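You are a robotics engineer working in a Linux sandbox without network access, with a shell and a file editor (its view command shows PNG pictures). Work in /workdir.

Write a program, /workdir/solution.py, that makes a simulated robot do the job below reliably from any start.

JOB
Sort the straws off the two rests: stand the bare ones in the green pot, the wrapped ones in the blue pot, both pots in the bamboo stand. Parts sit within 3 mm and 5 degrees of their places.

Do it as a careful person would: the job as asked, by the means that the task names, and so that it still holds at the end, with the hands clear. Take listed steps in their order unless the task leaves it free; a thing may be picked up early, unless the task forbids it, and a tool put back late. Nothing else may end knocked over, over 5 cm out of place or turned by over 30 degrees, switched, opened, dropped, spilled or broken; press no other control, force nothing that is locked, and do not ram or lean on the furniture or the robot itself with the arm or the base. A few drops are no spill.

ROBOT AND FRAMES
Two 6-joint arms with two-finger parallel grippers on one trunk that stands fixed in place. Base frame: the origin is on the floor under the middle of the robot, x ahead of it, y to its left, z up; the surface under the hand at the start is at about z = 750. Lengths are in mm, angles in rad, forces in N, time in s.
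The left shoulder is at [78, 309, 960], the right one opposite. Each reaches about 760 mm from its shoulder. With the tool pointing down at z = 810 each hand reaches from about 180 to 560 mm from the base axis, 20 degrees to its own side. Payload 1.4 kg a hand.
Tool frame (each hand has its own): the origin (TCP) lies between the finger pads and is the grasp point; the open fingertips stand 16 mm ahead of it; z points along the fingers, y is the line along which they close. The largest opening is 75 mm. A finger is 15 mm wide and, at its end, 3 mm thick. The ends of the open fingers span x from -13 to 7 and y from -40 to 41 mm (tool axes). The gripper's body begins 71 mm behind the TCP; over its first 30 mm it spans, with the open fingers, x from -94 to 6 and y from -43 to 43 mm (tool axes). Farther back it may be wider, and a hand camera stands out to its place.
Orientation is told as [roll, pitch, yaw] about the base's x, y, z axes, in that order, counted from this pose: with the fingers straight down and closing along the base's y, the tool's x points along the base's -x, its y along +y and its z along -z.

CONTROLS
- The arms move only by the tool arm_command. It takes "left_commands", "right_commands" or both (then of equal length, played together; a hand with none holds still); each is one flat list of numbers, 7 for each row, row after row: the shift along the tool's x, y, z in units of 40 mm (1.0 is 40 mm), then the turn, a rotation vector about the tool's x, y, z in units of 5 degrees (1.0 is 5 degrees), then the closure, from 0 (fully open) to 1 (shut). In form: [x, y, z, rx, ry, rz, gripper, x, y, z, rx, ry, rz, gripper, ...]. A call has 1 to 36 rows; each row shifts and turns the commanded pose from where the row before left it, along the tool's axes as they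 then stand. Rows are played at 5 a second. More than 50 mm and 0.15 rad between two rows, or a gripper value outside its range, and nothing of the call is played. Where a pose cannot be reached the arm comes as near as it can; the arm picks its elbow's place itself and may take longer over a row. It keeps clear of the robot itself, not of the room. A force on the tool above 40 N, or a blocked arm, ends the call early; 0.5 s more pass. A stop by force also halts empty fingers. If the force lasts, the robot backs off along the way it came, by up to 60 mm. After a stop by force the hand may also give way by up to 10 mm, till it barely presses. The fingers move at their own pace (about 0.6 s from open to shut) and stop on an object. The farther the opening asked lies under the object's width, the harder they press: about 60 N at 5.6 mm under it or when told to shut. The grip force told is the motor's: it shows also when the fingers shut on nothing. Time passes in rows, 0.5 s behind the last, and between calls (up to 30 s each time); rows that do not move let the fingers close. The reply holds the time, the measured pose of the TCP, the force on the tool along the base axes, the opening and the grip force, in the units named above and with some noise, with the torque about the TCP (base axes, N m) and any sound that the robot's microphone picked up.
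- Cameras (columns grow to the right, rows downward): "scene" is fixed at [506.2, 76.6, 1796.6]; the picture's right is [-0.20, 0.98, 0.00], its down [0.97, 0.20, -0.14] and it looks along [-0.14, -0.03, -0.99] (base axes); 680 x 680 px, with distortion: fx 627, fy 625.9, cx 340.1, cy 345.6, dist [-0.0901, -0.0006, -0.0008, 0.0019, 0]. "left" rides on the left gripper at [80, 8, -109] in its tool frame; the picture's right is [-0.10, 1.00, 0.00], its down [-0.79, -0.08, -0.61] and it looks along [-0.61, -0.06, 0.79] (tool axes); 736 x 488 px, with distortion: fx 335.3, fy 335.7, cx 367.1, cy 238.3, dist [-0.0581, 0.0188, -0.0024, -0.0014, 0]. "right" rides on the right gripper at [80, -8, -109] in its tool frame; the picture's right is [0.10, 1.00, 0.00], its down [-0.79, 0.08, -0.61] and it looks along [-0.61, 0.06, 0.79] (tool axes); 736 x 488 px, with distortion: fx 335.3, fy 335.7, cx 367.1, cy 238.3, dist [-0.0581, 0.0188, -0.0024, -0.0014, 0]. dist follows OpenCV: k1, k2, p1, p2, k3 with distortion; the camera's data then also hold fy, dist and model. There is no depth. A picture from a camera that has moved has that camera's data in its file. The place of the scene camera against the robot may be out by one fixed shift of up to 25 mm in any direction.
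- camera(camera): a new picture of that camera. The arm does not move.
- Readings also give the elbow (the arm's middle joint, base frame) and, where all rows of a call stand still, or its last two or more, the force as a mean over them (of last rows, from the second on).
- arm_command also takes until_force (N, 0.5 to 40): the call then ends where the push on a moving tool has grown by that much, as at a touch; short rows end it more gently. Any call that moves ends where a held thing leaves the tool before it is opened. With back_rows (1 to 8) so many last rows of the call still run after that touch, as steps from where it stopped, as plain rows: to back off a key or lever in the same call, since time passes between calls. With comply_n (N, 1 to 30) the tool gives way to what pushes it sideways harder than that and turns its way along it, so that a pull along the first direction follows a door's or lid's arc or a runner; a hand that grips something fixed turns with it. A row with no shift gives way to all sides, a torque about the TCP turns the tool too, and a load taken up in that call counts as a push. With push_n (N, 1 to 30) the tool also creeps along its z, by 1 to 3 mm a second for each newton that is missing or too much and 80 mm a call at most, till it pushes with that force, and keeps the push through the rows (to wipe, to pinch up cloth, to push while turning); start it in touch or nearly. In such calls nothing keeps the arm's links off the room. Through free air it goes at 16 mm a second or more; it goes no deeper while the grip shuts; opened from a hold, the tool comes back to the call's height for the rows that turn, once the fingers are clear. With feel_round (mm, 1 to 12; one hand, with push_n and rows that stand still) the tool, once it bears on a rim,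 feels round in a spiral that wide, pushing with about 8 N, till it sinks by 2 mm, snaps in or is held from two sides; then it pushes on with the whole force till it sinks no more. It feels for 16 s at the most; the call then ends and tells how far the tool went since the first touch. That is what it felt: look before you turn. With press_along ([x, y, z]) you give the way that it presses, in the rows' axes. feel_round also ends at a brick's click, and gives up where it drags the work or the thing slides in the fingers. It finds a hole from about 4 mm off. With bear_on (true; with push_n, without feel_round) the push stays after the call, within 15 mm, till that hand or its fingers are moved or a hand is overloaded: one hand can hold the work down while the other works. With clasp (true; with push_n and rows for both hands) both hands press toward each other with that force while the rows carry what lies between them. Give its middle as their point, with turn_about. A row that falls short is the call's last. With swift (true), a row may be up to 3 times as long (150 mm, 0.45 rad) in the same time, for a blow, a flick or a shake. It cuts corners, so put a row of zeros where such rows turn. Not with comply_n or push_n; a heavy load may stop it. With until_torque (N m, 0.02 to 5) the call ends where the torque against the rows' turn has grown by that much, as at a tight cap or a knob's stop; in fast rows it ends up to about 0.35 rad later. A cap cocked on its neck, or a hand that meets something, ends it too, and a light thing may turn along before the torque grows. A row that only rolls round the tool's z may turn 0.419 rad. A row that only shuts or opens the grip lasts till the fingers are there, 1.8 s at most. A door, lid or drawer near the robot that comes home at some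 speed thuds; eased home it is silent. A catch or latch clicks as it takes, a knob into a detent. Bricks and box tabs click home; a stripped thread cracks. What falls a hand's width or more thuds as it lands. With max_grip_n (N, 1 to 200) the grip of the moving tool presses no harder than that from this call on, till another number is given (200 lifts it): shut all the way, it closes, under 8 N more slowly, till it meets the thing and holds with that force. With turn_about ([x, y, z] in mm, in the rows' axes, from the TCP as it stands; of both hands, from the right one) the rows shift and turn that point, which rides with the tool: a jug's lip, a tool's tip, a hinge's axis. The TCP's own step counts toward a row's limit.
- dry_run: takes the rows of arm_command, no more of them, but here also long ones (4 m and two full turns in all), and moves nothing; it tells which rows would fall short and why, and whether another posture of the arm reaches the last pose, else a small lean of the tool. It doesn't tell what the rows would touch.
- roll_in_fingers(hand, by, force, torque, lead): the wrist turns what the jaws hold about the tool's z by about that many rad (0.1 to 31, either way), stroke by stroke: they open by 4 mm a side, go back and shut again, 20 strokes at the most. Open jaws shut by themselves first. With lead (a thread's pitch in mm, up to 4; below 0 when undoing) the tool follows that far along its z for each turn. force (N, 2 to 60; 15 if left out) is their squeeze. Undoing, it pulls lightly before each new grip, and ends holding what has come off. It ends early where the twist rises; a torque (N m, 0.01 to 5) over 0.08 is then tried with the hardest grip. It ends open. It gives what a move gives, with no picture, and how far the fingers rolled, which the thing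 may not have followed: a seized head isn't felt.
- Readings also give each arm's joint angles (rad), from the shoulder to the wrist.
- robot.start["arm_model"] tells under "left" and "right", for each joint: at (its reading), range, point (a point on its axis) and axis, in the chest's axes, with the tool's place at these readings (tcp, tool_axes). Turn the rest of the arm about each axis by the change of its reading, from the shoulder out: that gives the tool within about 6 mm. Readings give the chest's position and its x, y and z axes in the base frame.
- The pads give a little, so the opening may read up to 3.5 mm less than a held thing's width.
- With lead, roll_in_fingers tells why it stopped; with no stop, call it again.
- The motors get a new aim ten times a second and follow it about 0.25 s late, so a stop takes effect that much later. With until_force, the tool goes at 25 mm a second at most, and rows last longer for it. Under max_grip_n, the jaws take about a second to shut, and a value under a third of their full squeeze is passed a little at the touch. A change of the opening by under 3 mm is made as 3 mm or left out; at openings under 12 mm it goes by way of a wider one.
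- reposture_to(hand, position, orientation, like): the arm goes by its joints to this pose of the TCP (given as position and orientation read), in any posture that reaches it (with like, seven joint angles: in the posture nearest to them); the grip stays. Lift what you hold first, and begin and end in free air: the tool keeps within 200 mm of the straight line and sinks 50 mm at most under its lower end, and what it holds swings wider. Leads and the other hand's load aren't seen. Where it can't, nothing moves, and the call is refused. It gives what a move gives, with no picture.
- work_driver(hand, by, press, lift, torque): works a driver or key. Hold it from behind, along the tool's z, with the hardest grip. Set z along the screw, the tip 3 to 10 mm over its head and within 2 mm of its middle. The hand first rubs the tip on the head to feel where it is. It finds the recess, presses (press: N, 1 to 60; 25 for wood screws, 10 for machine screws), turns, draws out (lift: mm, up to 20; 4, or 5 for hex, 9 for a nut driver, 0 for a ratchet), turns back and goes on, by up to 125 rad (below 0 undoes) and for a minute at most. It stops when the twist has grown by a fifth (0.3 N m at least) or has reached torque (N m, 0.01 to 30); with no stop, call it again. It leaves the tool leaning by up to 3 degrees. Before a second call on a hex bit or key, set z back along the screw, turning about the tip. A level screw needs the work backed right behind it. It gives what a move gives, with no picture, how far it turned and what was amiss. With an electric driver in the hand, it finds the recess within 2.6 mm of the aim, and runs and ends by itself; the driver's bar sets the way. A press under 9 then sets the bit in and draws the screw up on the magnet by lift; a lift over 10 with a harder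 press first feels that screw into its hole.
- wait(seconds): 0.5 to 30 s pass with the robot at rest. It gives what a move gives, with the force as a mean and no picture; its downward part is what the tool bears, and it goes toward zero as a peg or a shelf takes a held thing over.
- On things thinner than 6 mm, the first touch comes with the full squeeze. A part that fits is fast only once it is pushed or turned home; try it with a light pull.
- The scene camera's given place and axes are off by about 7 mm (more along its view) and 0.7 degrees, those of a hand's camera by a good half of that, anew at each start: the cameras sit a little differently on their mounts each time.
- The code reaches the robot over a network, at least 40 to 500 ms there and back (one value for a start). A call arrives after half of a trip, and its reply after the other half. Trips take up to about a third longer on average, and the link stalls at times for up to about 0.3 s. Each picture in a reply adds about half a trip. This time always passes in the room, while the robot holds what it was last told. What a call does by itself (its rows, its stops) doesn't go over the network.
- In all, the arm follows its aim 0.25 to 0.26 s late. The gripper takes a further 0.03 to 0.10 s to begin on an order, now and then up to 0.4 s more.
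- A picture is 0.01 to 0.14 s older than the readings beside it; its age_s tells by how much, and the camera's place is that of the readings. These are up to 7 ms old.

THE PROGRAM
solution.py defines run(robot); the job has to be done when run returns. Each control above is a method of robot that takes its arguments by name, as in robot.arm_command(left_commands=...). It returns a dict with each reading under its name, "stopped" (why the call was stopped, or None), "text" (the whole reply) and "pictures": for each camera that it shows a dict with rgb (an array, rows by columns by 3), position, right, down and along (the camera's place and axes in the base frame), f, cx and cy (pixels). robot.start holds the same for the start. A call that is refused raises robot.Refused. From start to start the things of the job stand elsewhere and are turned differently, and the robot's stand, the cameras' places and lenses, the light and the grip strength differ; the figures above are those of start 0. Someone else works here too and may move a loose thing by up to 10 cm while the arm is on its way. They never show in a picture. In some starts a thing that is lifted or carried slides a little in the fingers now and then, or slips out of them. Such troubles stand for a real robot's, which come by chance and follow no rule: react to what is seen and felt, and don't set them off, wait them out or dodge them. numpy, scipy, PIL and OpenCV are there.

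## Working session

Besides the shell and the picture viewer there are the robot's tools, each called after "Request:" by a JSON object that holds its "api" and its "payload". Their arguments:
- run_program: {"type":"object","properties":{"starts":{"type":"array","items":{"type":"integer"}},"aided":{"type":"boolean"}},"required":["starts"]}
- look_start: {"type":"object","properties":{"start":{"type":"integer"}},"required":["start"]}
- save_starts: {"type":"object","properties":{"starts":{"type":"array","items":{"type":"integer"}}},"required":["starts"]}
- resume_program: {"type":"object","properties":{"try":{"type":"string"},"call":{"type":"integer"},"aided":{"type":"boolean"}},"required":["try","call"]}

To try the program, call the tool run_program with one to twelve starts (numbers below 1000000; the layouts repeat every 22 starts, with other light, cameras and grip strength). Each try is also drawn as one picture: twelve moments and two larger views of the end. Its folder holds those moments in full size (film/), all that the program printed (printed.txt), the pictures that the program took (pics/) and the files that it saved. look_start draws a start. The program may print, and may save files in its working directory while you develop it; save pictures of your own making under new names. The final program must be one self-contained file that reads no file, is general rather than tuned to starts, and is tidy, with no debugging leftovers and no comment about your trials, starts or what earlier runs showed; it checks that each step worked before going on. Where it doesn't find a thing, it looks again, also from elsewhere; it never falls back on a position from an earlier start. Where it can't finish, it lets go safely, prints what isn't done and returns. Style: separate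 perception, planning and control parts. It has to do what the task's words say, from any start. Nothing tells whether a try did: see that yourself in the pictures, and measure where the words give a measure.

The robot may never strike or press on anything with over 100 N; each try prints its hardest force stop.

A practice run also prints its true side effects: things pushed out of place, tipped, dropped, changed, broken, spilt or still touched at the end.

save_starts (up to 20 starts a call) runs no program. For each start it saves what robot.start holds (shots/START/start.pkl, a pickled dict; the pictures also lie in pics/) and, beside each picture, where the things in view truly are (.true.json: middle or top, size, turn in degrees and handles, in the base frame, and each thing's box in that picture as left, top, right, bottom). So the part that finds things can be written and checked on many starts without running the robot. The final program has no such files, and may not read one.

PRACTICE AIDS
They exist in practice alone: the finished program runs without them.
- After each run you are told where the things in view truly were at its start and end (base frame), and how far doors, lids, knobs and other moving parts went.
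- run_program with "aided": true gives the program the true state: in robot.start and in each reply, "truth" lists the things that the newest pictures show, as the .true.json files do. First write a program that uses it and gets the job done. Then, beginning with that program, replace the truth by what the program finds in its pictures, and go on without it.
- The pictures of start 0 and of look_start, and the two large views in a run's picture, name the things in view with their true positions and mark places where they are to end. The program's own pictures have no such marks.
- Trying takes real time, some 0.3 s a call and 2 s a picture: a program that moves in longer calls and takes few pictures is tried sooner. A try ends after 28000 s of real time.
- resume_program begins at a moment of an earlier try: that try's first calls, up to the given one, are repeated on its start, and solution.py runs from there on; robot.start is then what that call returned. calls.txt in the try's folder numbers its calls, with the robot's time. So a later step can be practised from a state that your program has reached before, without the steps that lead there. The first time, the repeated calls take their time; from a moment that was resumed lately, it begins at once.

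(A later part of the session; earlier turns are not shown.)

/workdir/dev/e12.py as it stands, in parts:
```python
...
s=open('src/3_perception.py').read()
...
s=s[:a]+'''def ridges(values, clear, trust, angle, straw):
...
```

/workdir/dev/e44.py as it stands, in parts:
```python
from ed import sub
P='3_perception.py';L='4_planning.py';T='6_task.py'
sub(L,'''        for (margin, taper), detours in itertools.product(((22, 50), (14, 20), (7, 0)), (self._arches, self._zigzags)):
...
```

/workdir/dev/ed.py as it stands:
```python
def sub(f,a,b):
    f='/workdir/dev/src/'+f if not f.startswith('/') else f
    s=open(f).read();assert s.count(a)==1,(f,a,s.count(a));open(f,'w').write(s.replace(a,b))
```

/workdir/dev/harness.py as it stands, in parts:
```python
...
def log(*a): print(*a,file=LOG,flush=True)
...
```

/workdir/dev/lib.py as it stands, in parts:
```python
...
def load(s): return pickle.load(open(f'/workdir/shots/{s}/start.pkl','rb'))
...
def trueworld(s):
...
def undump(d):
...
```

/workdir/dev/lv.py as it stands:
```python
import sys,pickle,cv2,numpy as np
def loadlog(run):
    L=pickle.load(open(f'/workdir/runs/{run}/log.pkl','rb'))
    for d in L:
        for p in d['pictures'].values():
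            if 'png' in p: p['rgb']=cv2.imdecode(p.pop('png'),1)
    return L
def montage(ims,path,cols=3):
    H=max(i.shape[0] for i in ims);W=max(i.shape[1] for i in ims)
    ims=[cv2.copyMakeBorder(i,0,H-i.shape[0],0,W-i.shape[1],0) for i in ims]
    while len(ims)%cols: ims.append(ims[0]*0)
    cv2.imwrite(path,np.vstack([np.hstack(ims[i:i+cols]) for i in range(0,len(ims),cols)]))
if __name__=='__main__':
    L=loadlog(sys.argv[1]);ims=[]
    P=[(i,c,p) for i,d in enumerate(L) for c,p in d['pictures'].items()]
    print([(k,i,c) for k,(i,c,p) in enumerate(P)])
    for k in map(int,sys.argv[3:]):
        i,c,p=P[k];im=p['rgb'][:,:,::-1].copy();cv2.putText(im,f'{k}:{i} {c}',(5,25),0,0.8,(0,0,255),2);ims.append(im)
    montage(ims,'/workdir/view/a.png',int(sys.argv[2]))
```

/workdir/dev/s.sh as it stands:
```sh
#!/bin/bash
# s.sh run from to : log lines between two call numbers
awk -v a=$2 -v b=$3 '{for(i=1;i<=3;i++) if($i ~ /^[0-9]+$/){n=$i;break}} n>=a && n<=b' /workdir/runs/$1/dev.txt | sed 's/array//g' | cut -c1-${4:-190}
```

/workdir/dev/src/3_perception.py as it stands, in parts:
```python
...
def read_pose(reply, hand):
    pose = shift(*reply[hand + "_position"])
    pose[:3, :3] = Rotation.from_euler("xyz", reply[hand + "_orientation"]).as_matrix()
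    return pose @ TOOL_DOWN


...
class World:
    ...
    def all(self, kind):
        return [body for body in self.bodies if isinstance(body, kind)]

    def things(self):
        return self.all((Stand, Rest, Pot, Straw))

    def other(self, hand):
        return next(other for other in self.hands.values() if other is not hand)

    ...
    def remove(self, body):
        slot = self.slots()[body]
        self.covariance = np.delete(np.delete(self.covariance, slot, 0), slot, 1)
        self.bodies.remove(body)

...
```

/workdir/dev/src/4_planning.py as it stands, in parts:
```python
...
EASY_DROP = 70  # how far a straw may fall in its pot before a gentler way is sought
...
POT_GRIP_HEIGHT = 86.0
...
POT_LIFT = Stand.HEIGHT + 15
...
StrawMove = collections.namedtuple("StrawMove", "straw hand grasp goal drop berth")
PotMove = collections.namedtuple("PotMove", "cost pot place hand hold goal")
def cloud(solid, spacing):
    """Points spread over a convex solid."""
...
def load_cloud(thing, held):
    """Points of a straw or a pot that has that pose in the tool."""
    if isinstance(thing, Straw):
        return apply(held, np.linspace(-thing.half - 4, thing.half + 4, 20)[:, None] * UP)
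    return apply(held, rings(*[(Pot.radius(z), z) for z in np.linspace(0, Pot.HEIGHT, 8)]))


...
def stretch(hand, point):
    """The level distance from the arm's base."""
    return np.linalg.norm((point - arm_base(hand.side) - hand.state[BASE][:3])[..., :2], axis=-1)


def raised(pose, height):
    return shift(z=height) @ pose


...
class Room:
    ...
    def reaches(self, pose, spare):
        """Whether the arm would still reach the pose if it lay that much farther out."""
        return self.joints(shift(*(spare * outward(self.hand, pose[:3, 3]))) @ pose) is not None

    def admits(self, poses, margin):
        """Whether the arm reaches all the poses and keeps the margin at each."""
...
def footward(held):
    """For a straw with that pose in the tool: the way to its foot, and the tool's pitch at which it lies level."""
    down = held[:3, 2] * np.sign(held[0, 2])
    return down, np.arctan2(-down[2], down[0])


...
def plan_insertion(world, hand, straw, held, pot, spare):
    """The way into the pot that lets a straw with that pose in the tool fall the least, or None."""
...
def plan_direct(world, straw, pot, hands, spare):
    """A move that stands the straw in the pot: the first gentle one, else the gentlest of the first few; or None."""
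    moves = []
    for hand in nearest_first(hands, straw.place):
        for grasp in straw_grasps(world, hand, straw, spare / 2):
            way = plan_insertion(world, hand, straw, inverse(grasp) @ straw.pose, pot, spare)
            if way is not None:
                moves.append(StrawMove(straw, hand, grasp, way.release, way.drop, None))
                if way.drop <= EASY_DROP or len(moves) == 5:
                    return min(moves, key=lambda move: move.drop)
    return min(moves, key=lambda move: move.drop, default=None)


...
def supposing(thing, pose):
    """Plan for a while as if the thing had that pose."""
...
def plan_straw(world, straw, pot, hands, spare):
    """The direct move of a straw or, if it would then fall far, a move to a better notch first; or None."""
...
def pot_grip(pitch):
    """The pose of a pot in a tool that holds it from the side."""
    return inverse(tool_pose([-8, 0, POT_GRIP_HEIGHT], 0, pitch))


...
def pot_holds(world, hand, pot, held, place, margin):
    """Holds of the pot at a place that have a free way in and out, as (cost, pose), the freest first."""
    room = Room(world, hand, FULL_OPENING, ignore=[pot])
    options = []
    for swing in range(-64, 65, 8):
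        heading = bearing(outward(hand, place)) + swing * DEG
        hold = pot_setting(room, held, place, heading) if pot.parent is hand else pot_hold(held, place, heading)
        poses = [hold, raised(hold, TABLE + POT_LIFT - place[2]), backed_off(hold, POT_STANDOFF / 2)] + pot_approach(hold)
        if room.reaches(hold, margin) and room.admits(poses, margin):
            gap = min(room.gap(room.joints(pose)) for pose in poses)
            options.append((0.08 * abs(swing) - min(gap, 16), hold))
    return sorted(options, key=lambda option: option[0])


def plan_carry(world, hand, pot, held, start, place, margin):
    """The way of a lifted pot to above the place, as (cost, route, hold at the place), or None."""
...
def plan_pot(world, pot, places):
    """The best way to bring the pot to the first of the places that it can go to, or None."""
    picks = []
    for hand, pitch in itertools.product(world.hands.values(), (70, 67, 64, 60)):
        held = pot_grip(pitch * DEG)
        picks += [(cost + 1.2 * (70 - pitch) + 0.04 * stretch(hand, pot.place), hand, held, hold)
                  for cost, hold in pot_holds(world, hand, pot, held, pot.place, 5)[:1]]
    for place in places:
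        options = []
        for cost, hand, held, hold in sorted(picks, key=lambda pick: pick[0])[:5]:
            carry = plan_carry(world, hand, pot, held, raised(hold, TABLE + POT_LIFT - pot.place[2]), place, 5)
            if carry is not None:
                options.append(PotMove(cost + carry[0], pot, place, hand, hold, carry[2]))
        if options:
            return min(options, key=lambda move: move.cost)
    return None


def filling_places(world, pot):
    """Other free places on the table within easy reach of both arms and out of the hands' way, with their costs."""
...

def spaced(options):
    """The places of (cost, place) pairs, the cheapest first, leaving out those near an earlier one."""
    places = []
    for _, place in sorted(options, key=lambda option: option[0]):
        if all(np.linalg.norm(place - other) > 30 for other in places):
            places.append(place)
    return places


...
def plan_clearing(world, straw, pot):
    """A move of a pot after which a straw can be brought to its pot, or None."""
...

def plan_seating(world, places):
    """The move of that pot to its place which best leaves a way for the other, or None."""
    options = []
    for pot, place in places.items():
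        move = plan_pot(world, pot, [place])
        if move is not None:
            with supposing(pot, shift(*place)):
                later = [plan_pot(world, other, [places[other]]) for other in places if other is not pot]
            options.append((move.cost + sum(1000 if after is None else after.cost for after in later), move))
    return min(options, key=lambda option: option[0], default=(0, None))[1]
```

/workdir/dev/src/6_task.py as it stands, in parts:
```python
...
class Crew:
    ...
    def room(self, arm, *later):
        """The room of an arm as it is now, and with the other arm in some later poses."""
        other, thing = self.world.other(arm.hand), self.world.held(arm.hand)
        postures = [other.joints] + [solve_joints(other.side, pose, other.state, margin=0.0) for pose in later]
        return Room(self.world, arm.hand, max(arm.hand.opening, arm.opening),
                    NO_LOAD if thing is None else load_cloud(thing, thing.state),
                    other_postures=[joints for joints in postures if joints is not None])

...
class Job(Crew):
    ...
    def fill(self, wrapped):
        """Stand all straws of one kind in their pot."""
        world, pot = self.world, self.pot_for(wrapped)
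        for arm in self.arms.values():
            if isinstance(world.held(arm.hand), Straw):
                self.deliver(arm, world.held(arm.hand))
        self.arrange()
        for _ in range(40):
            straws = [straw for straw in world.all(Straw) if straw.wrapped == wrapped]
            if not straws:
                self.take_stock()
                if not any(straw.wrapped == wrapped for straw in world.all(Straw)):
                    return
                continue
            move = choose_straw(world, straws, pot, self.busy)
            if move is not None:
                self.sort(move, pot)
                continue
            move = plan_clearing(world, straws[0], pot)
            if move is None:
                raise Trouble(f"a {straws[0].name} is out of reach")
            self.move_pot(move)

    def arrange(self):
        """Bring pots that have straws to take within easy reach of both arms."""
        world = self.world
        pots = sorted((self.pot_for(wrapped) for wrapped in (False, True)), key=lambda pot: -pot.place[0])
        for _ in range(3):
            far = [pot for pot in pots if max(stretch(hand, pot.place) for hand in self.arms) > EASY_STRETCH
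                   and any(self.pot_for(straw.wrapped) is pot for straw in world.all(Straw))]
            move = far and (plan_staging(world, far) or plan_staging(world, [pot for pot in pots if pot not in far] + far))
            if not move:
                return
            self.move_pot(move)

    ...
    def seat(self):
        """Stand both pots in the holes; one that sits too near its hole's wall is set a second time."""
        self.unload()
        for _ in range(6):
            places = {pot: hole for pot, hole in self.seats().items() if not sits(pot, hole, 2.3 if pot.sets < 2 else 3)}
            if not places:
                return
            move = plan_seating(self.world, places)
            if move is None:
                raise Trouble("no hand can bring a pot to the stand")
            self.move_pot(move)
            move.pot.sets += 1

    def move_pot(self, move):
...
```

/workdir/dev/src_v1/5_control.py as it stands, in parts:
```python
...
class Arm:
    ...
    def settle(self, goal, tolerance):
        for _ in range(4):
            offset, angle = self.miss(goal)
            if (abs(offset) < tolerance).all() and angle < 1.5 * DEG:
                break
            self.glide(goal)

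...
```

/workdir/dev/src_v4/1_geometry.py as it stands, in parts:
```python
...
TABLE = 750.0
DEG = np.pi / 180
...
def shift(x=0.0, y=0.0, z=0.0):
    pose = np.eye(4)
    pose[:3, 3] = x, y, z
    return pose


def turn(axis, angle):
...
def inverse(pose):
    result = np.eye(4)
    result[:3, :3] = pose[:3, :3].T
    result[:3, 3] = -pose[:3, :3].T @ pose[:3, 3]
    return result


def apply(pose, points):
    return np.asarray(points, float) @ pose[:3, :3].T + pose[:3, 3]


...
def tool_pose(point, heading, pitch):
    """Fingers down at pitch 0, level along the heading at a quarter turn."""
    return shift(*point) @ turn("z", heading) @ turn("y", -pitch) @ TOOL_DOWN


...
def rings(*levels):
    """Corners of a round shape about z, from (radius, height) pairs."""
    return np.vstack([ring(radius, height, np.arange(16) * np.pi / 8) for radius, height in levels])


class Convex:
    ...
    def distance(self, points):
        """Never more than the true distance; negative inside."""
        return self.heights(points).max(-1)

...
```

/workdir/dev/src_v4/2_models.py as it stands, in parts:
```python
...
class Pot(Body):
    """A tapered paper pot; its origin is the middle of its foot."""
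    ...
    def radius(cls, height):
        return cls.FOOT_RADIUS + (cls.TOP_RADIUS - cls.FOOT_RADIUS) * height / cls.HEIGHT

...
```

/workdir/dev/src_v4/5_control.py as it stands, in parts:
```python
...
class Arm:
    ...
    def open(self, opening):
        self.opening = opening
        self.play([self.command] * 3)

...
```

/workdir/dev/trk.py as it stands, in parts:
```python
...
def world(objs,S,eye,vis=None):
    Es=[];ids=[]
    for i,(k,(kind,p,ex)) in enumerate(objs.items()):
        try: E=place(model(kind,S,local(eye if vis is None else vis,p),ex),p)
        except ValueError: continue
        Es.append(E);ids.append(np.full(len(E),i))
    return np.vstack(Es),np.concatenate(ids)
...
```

```bash
cd /workdir/dev; ./s.sh 014_start93 170 215 | grep -v probe; echo; ./s.sh 014_start105 190 235| grep -v probe; echo; ./s.sh 014_start105 285 330| grep -v probe; grep -B12 "out of reach" ../runs/012_start98/dev.txt; cat /workdir/runs/014*/dev.txt | grep probe | python -c "
import sys,re,collections,numpy as np
D=collections.defaultdict(list)
for l in sys.stdin:
    p=l.split()
    for x in p[3:]:
        if '=' in x: D[p[2]].append(float(x[2:]))
for k,v in D.items(): print(k,len(v),np.percentile(v,[0,1,5,25,50]))
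"
```

```text
STOCK 171
  cand True 0.0 [ 498. -370.]
  cand False 0.9 [ 622. -680.]
SORT 174 left wrapped straw drop 62  t=46
  179 left rest=1.00 wrapped_straw=1.00 
  shut 184 7.2 10.0
  188 right *wrapped_straw=0.85 blue_pot=1.00 lean 28.6  
  190 left rest=1.00 *wrapped_straw=1.00 lean 28.5 
TROUBLE 196 the blue pot is out of reach
RECOVER 196
STOCK 196
  cand True 0.0 [422. 648.]
  cand False 1.4 [530. 262.]
SORT 199 left wrapped straw drop 62  t=54
  202 left rest=1.00 wrapped_straw=1.00 
  shut 206 6.5 32.7
  214 right *wrapped_straw=0.75 blue_pot=1.00 lean 19.8  

  190 right *bare_straw=0.58 green_pot=0.90 lean 10.3  
STOCK 192
  cand True 0.0 [ 790. -686.]
  cand False 1.4 [ 402. -296.]
SORT 195 left wrapped straw drop 62  t=45
  198 left rest=1.00 wrapped_straw=1.00 
  shut 202 6.5 41.0
  207 right *wrapped_straw=0.78 blue_pot=0.98 lean 27.1  
  209 left rest=1.00 *wrapped_straw=1.00 lean 28.1 
TROUBLE 214 the blue pot is out of reach
RECOVER 214
STOCK 214
  cand True 0.0 [ 798. -580.]
  cand False 0.8 [494. 214.]
SORT 217 left wrapped straw drop 62  t=54
  220 left rest=1.00 wrapped_straw=1.00 
  shut 227 6.5 43.3
  231 right *wrapped_straw=0.72 blue_pot=1.00 lean 20.4  

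SORT 285 right wrapped straw drop 68  t=67
  287 right rest=1.00 wrapped_straw=1.00 
  shut 295 6.5 42.0
  299 left *wrapped_straw=0.89 blue_pot=0.91 lean 21.6  
  306 right rest=1.00 *wrapped_straw=1.00 lean 22.4 
TROUBLE 310 the blue pot is out of reach
RECOVER 310
STOCK 310
  cand True 0.0 [ 778. -626.]
  cand False 1.2 [ 406. -356.]
SORT 313 right wrapped straw drop 44  t=77
  318 right rest=0.85 wrapped_straw=1.00 
  shut 325 6.5 27.6
  329 left *wrapped_straw=0.72 blue_pot=0.91 lean 0.2  
  shut 224 6.6 7.4
  228 left *bare_straw=0.85 green_pot=0.93 lean 19.7  
  231 left *bare_straw=0.73 green_pot=0.87 lean 17.4  
STOCK 233
  cand True 0.0 [ 318. -662.]
  cand False 1.1 [892. 438.]
  stock 5 {False: 0, True: 0}
SORT 236 left wrapped straw drop 56  t=61
  239 left rest=1.00 wrapped_straw=1.00 
  shut 243 6.5 39.3
  247 right *wrapped_straw=0.93 blue_pot=0.98 lean 26.9  
  249 left rest=1.00 *wrapped_straw=1.00 lean 27.6 
TROUBLE 254 the blue pot is out of reach
RECOVER 254
STOCK 254
  cand True 0.0 [ 614. -256.]
  cand False 0.6 [538. 284.]
  stock 5 {False: 0, True: 0}
SORT 257 left wrapped straw drop 56  t=67
  260 left rest=1.00 wrapped_straw=1.00 
  shut 266 6.5 37.4
  270 right *wrapped_straw=1.00 blue_pot=0.98 lean 28.2  
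  272 left rest=1.00 *wrapped_straw=1.00 lean 29.1 
TROUBLE 279 the blue pot is out of reach
scene 771 [0.55  0.787 0.84  0.9   0.94 ]
left 8 [0.85   0.8542 0.871  0.9175 0.935 ]
right 25 [0.88   0.8896 0.92   0.94   1.    ]
```

```bash
cd /workdir/dev; cat > t37.py <<'E'
from lib import *
import os,re
rows=[]
for run in sorted(os.listdir('/workdir/runs')):
    if run<sys.argv[1] or not os.path.exists(f'/workdir/runs/{run}/dev.txt'): continue
    lines=open(f'/workdir/runs/{run}/dev.txt').read().split('\n');L=pickle.load(open(f'/workdir/runs/{run}/log.pkl','rb'))
    j=None
    for l in lines:
        m=re.match(r'\s+shut (\d+)',l)
        if m: j=int(m[1]);continue
        m=re.match(r'\s+(\d+) (left|right) .*lean (-?[\d.]+)',l)
        if not m or j is None: continue
        k=next(q for q in range(j,len(L)) if L[q]['pictures']);w=undump(L[k]['world']);s=next(x for x in w.things() if isinstance(x.parent,Hand));n=s.parent.name
        l0=footward(s.state)[1]/DEG;d=float(m[3])-l0
        P=[read_pose(L[q],n) for q in (j-1,j,j+1)]
        dn=footward(s.state)[0];off=s.state[:3,3]-(s.state[:3,3]@dn)*dn
        rows.append((d,l0,s.wrapped,s.half-np.linalg.norm(s.state[:3,3]),off[2],P[1][2,3]-P[0][2,3],L[j][n+'_finger_force'],L[j][n+'_grip_width'],L[j+1][n+'_finger_force'],L[j+1][n+'_grip_width'],len(L[j-1]['args'][n+'_commands'])/7))
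        if abs(d)>2.5: print(run,j,np.round(rows[-1],1))
        j=None
R=np.array(rows,float);print(len(R))
for wr in (0,1):
    for lo,hi in ((-20,3),(3,8),(8,13),(13,18),(18,23),(23,40)):
        m=(R[:,2]==wr)&(R[:,1]>=lo)&(R[:,1]<hi)
        if m.any(): print(wr,lo,hi,m.sum(),np.percentile(R[m,0],[0,10,50,90,100]).round(1))
E
python t37.py 010
```

```text
010_start49 87 [ 7.  19.9  0.  19.5  4.5  0.3  8.5  6.5  8.5  6.5  5. ]
010_start50 235 [ 4.9  9.9  1.  24.7  2.7 -0.4 39.4  6.3 40.3  6.3  3. ]
010_start50 305 [ 2.8 35.2  1.  28.7  6.2  5.6  5.9  6.9  5.8  6.9  3. ]
010_start54 100 [-3.5 25.2  0.  20.9  5.2 -1.   7.2  6.5  6.9  6.5  5. ]
010_start55 277 [52.9 20.5  1.  28.3  7.2  1.2 11.1  7.  11.9  7.   3. ]
010_start57 85 [-2.6 20.   0.  20.9  1.6 -1.1  8.6  6.6  8.7  6.6  3. ]
010_start61 203 [ 5.2  9.9  1.  22.9  4.4 -0.3 40.9  6.3 40.9  6.3  5. ]
011_start66 148 [-5.7  9.9  0.  19.8  3.9 -0.3 19.9  6.1 19.6  6.1  5. ]
011_start71 92 [ 3.9 20.   0.  19.9  3.  -0.8 11.5  6.6 11.2  6.6  5. ]
011_start77 237 [ 6.  19.9  0.  42.9  2.6 -0.2  9.3  6.1  9.3  6.1  5. ]
011_start77 257 [ 6.2 20.   0.  45.   2.7 -1.2  8.7  6.1  8.5  6.1  5. ]
011_start77 316 [ 6.6 14.9  1.  30.2  2.2 -1.5 43.3  6.5 44.   6.5  5. ]
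012_start88 85 [ 3.1 -0.   0.  18.5  3.9 -2.1  9.5  6.5  9.7  6.5  5. ]
012_start97 134 [-3.3  4.9  0.  19.2  4.6 -1.6  9.1  6.5  8.5  6.5  5. ]
014_start103 158 [ 3.2 10.6  0.  18.1  3.9 -1.5  6.5  6.6  7.3  6.6  5. ]
014_start104 40 [ 4.1  4.9  0.  18.3  3.3 -1.   9.6  6.4  8.9  6.4  5. ]
014_start104 129 [ 3.   5.1  0.  19.3  3.6 -2.2  9.1  6.6  8.9  6.6  5. ]
014_start105 271 [ 6.7  9.7  1.  24.6  2.7 -2.6 41.3  6.5 41.6  6.5  5. ]
014_start108 74 [10.4  4.9  0.  20.7  3.2  0.4  9.   6.5  8.2  6.5  3. ]
014_start91 100 [ 2.5  5.3  0.  17.6  4.5  0.6 32.6  6.1 32.3  6.1  5. ]
014_start93 184 [ 3.7 24.9  1.  16.9  3.6 -0.9 10.   7.2 10.2  7.2  5. ]
469
0 -20 3 53 [-1.9 -0.3  0.   1.5  3.1]
0 3 8 47 [-3.3 -0.4 -0.   2.2 10.4]
0 8 13 49 [-5.7 -0.5 -0.   1.7  3.2]
0 13 18 43 [-1.3 -0.4  0.1  0.9  2.4]
0 18 23 64 [-2.6 -0.9  0.   0.7  7. ]
0 23 40 15 [-3.5 -0.2 -0.   0.3  0.8]
1 -20 3 30 [-0.7 -0.4 -0.2  0.8  1.4]
1 3 8 25 [-0.9 -0.4 -0.1  0.7  1.8]
1 8 13 40 [-1.4 -0.4  0.1  1.9  6.7]
1 13 18 37 [-2.5 -0.5 -0.   1.6  6.6]
1 18 23 29 [-2.4 -0.6 -0.   0.9 52.9]
1 23 40 37 [-1.2 -0.3  0.   1.9  3.7]
```

```bash
cd /workdir/dev; cp -r src src_v5; cat > e45.py <<'E'
from ed import sub
P='3_perception.py';L='4_planning.py';T='6_task.py'
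sub(L,'''            way = plan_insertion(world, hand, straw, inverse(grasp) @ straw.pose, pot, spare)
            if way is not None:
                moves.append(StrawMove(straw, hand, grasp, way.release, way.drop, None))
                if way.drop <= EASY_DROP or len(moves) == 5:
                    return min(moves, key=lambda move: move.drop)
''','''            held = inverse(grasp) @ straw.pose
            way = plan_insertion(world, hand, straw, held, pot, spare)
            if way is not None:
                # A way that a slight turn of the straw in the fingers would spoil counts as a long fall.
                frail = plan_insertion(world, hand, straw, turn("y", 4 * DEG) @ held, pot, 0) is None
                moves.append(StrawMove(straw, hand, grasp, way.release, way.drop + 30 * frail, None))
                if moves[-1].drop <= EASY_DROP or len(moves) == 5:
                    return min(moves, key=lambda move: move.drop)
''')
sub(L,'''    """The pose of a pot in a tool that holds it from the side."""
    return inverse(tool_pose([-8, 0, POT_GRIP_HEIGHT], 0, pitch))
''','''    """The pose of a pot in a tool that holds it from the side; higher up if the camera would come too near the table."""
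    return inverse(tool_pose([-8, 0, POT_GRIP_HEIGHT + 2 * max(pitch / DEG - 78, 0)], 0, pitch))
''')
sub(L,'''        if room.reaches(hold, margin) and room.admits(poses, margin):
            gap''','''        if room.reaches(hold, margin / 2) and room.admits(poses, margin):
            gap''')
sub(L,'''    for hand, pitch in itertools.product(world.hands.values(), (70, 67, 64, 60)):
        held = pot_grip(pitch * DEG)
        picks += [(cost + 1.2 * (70 - pitch) + 0.04 * stretch(hand, pot.place), hand, held, hold)
                  for cost, hold in pot_holds(world, hand, pot, held, pot.place, 5)[:1]]
''','''    for hand, pitch in itertools.product(world.hands.values(), (70, 67, 64, 60, 56, 74, 78, 82)):
        held = pot_grip(pitch * DEG)
        picks += [(cost + 1.2 * abs(69 - pitch) + 0.04 * stretch(hand, pot.place), hand, held, hold)
                  for cost, hold in pot_holds(world, hand, pot, held, pot.place, 5)[:1]]
''')
sub(L,'''sorted(picks, key=lambda pick: pick[0])[:5]:
            carry = plan_carry(world, hand, pot, held, raised(hold, TABLE + POT_LIFT - pot.place[2]), place, 5)
            if carry is not None:
                options.append(PotMove(cost + carry[0], pot, place, hand, hold, carry[2]))
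''','''sorted(picks, key=lambda pick: pick[0]):
            carry = plan_carry(world, hand, pot, held, raised(hold, TABLE + POT_LIFT - pot.place[2]), place, 5)
            if carry is not None:
                options.append(PotMove(cost + carry[0], pot, place, hand, hold, carry[2]))
            if len(options) == 4:
                break
''')
s=open('src/'+L).read();a=s.index('def spaced(options)');b=s.index('def plan_seating')
s=s[:a]+'''def staging_places(world, pot, others=()):
    """Some well spaced filling places; first the cheap ones that leave a cheap one for each of the other pots."""
    options, places = [], []
    for cost, place in filling_places(world, pot):
        with supposing(pot, shift(*place)):
            later = [filling_places(world, other) for other in others if other is not pot]
        if all(later):
            options.append((cost + sum(min(cost for cost, _ in choice) for choice in later), place))
    for _, place in sorted(options, key=lambda option: option[0]):
        if all(np.linalg.norm(place - other) > 36 for other in places):
            places.append(place)
    return places[:14]


def plan_staging(world, pots):
    """A move of one of the pots to a filling place, or None."""
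    moves = (plan_pot(world, pot, staging_places(world, pot, pots)) for pot in pots)
    return next((move for move in moves if move is not None), None)


def plan_making_way(world, pots, plan, later=()):
    """A move of one of the pots after which the plan can be made and the later pots have room, or None."""
    for pot in pots:
        for place in staging_places(world, pot, later):
            with supposing(pot, shift(*place)):
                helps = plan() is not None
            move = plan_pot(world, pot, [place]) if helps else None
            if move is not None:
                return move
    return None


'''+s[b:]
open('src/'+L,'w').write(s)
sub(T,'''            move = plan_clearing(world, straws[0], pot)
''','''            near = [other for other in world.all(Pot) if other is not pot and straws[0].distance(other.place[None])[0] < 150]
            move = plan_making_way(world, near + [pot], lambda: plan_straw(world, straws[0], pot, list(self.arms), 10))
''')
sub(T,'''        for _ in range(3):
            far = [pot''','''        for _ in range(4):
            far = [pot''')
sub(T,'''            move = far and (plan_staging(world, far) or plan_staging(world, [pot for pot in pots if pot not in far] + far))
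''','''            move = far and (plan_staging(world, far) or plan_making_way(
                world, [pot for pot in pots if pot not in far], lambda: plan_staging(world, far), far))
''')
sub(T,'''            move = plan_seating(self.world, places)
''','''            plan = functools.partial(plan_seating, self.world, places)
            move = plan() or plan_making_way(self.world, self.world.all(Pot), plan)
''')
sub(T,'''            move.pot.sets += 1
''','''            move.pot.sets += move.place is places.get(move.pot)
''')
E
python e45.py; cat > mc.py <<'E'
from lib import *
class Sim(Job):
    def __init__(s,w):
        s.world=w;s.arms={h:None for h in w.hands.values()};s.busy=None;s.out=[];s.lost={};s.hook=None
    def take_stock(s): pass
    def sort(s,m,pot):
        w,st=s.world,m.straw;s.busy=m.hand;st.tries+=1
        if m.berth: st.parent=m.berth[0];st.state=inverse(st.parent.pose)@m.berth[1];s.out.append('R');return
        s.out.append('%s%d/%d'%(m.hand.name[0],round(footward(inverse(m.grasp)@st.pose)[1]/DEG),m.drop));pot.straws.append(st);w.remove(st)
    def move_pot(s,m):
        s.out.append('%s%s%s@%.0f'%(m.pot.name[0].upper(),m.place[:2].astype(int) if m.place[2]<754 else '',m.hand.name[0],np.arccos(-m.hold[2,2])/DEG));m.pot.state=shift(*m.place)
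def free(w,t):
    if isinstance(t,Pot):
        pts=apply(t.pose,rings(*[(Pot.radius(z)+5,z) for z in (1,15,22,30,80,148)]))
        if min(stretch(h,t.place) for h in w.hands.values())>762: return False
    else: pts=apply(t.pose,np.vstack([cloud(p,8) for p in t.parts]));pts=np.vstack([pts]+[load_cloud(x,x.pose) for x in w.all(Straw) if x.parent is t])
    return pts[:,0].min()>285 and all(o.distance(pts).min()>3 for o in w.things() if o is not t and o.parent is not t)
def trial(s,seed,kind):
    t0=time.time();w=trueworld(s);r=np.random.default_rng(seed);j=Sim(w);tag=''
    if kind:
        for _ in range(200):
            t=r.choice(w.all(kind));old=t.state;a=r.uniform(0,2*np.pi);d=r.uniform(50,100)
            t.state=shift(d*np.cos(a),d*np.sin(a))@old@turn('z',r.uniform(-.4,.4))
            if free(w,t): break
            t.state=old
        tag='%s %s->%s'%(t.name,old[:2,3].astype(int),t.place[:2].astype(int))
    ok='ok'
    try: j.fill(False);j.fill(True);j.seat()
    except Trouble as e: ok='FAIL '+str(e)
    print(s,seed,ok,tag,' '.join(j.out),'%.0fs'%(time.time()-t0),flush=True)
    return w,j
if __name__=='__main__':
    kind={'p':Pot,'r':Rest,'s':Stand,'n':None}[sys.argv[1]]
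    for n in range(int(sys.argv[2]),int(sys.argv[3])): trial(n%22,n,kind)
E
(OMP_NUM_THREADS=1 python mc.py n 0 11 > /tmp/m0.txt 2>&1 & OMP_NUM_THREADS=1 python mc.py n 11 22 > /tmp/m1.txt 2>&1; wait); cat /tmp/m0.txt /tmp/m1.txt
```

```text
Traceback (most recent call last):
  File "/workdir/dev/mc.py", line 34, in <module>
    for n in range(int(sys.argv[2]),int(sys.argv[3])): trial(n%22,n,kind)
                                                       ~~~~~^^^^^^^^^^^^^
  File "/workdir/dev/mc.py", line 28, in trial
    try: j.fill(False);j.fill(True);j.seat()
         ~~~~~~^^^^^^^
  File "/workdir/dev/src/6_task.py", line 278, in fill
    if isinstance(world.held(arm.hand), Straw):
                             ^^^^^^^^
AttributeError: 'NoneType' object has no attribute 'hand'
Traceback (most recent call last):
  File "/workdir/dev/mc.py", line 34, in <module>
    for n in range(int(sys.argv[2]),int(sys.argv[3])): trial(n%22,n,kind)
                                                       ~~~~~^^^^^^^^^^^^^
  File "/workdir/dev/mc.py", line 28, in trial
    try: j.fill(False);j.fill(True);j.seat()
         ~~~~~~^^^^^^^
  File "/workdir/dev/src/6_task.py", line 278, in fill
    if isinstance(world.held(arm.hand), Straw):
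                             ^^^^^^^^
AttributeError: 'NoneType' object has no attribute 'hand'
```

```bash
cd /workdir/dev; ls; cat mc.py; wc -l src/*.py
```

```text
ba.py
base.py
build.py
chk.py
e.py
e1.py
e10.py
e11.py
e12.py
e13.py
e14.py
e2.py
e3.py
e4.py
e40.py
e41.py
e42.py
e43.py
e44.py
e45.py
e5.py
e6.py
e7.py
e8.py
e9.py
ed.py
em.py
em2.py
ff.py
fz.py
geo.py
h_inj.py
harness.py
inj1.py
kin0.py
lib.py
lv.py
mc.py
mkset.py
mont.py
notch.pkl
o1.txt
o2.txt
r_bare.npy
r_wrapped.npy
res1.pkl
res2.pkl
s.sh
scenes.pkl
src
src_v1
src_v2
src_v3
src_v4
src_v5
sum.sh
t1.py
t10.py
t10b.py
t11.py
t12.py
t13.py
t14.py
t15.py
t16.py
t17.py
t18.py
t19.py
t2.py
t20.py
t21.py
t22.py
t23.py
t24.py
t25.py
t26.py
t27.py
t28.py
t29.py
t3.py
t30.py
t31.py
t32.py
t33.py
t34.py
t35.py
t36.py
t37.py
t4.py
t5.py
t6.py
t7.py
t8.py
t9.py
trk.py
v.py
x1.py
z.py
from lib import *
class Sim(Job):
    def __init__(s,w):
        s.world=w;s.arms={h:None for h in w.hands.values()};s.busy=None;s.out=[];s.lost={};s.hook=None
    def take_stock(s): pass
    def sort(s,m,pot):
        w,st=s.world,m.straw;s.busy=m.hand;st.tries+=1
        if m.berth: st.parent=m.berth[0];st.state=inverse(st.parent.pose)@m.berth[1];s.out.append('R');return
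        s.out.append('%s%d/%d'%(m.hand.name[0],round(footward(inverse(m.grasp)@st.pose)[1]/DEG),m.drop));pot.straws.append(st);w.remove(st)
    def move_pot(s,m):
        s.out.append('%s%s%s@%.0f'%(m.pot.name[0].upper(),m.place[:2].astype(int) if m.place[2]<754 else '',m.hand.name[0],np.arccos(-m.hold[2,2])/DEG));m.pot.state=shift(*m.place)
def free(w,t):
    if isinstance(t,Pot):
        pts=apply(t.pose,rings(*[(Pot.radius(z)+5,z) for z in (1,15,22,30,80,148)]))
        if min(stretch(h,t.place) for h in w.hands.values())>762: return False
    else: pts=apply(t.pose,np.vstack([cloud(p,8) for p in t.parts]));pts=np.vstack([pts]+[load_cloud(x,x.pose) for x in w.all(Straw) if x.parent is t])
    return pts[:,0].min()>285 and all(o.distance(pts).min()>3 for o in w.things() if o is not t and o.parent is not t)
def trial(s,seed,kind):
    t0=time.time();w=trueworld(s);r=np.random.default_rng(seed);j=Sim(w);tag=''
    if kind:
        for _ in range(200):
            t=r.choice(w.all(kind));old=t.state;a=r.uniform(0,2*np.pi);d=r.uniform(50,100)
            t.state=shift(d*np.cos(a),d*np.sin(a))@old@turn('z',r.uniform(-.4,.4))
            if free(w,t): break
            t.state=old
        tag='%s %s->%s'%(t.name,old[:2,3].astype(int),t.place[:2].astype(int))
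    ok='ok'
    try: j.fill(False);j.fill(True);j.seat()
    except Trouble as e: ok='FAIL '+str(e)
    print(s,seed,ok,tag,' '.join(j.out),'%.0fs'%(time.time()-t0),flush=True)
    return w,j
if __name__=='__main__':
    kind={'p':Pot,'r':Rest,'s':Stand,'n':None}[sys.argv[1]]
    for n in range(int(sys.argv[2]),int(sys.argv[3])): trial(n%22,n,kind)
   188 src/1_geometry.py
   287 src/2_models.py
   604 src/3_perception.py
   529 src/4_planning.py
   108 src/5_control.py
   582 src/6_task.py
  2298 total
```

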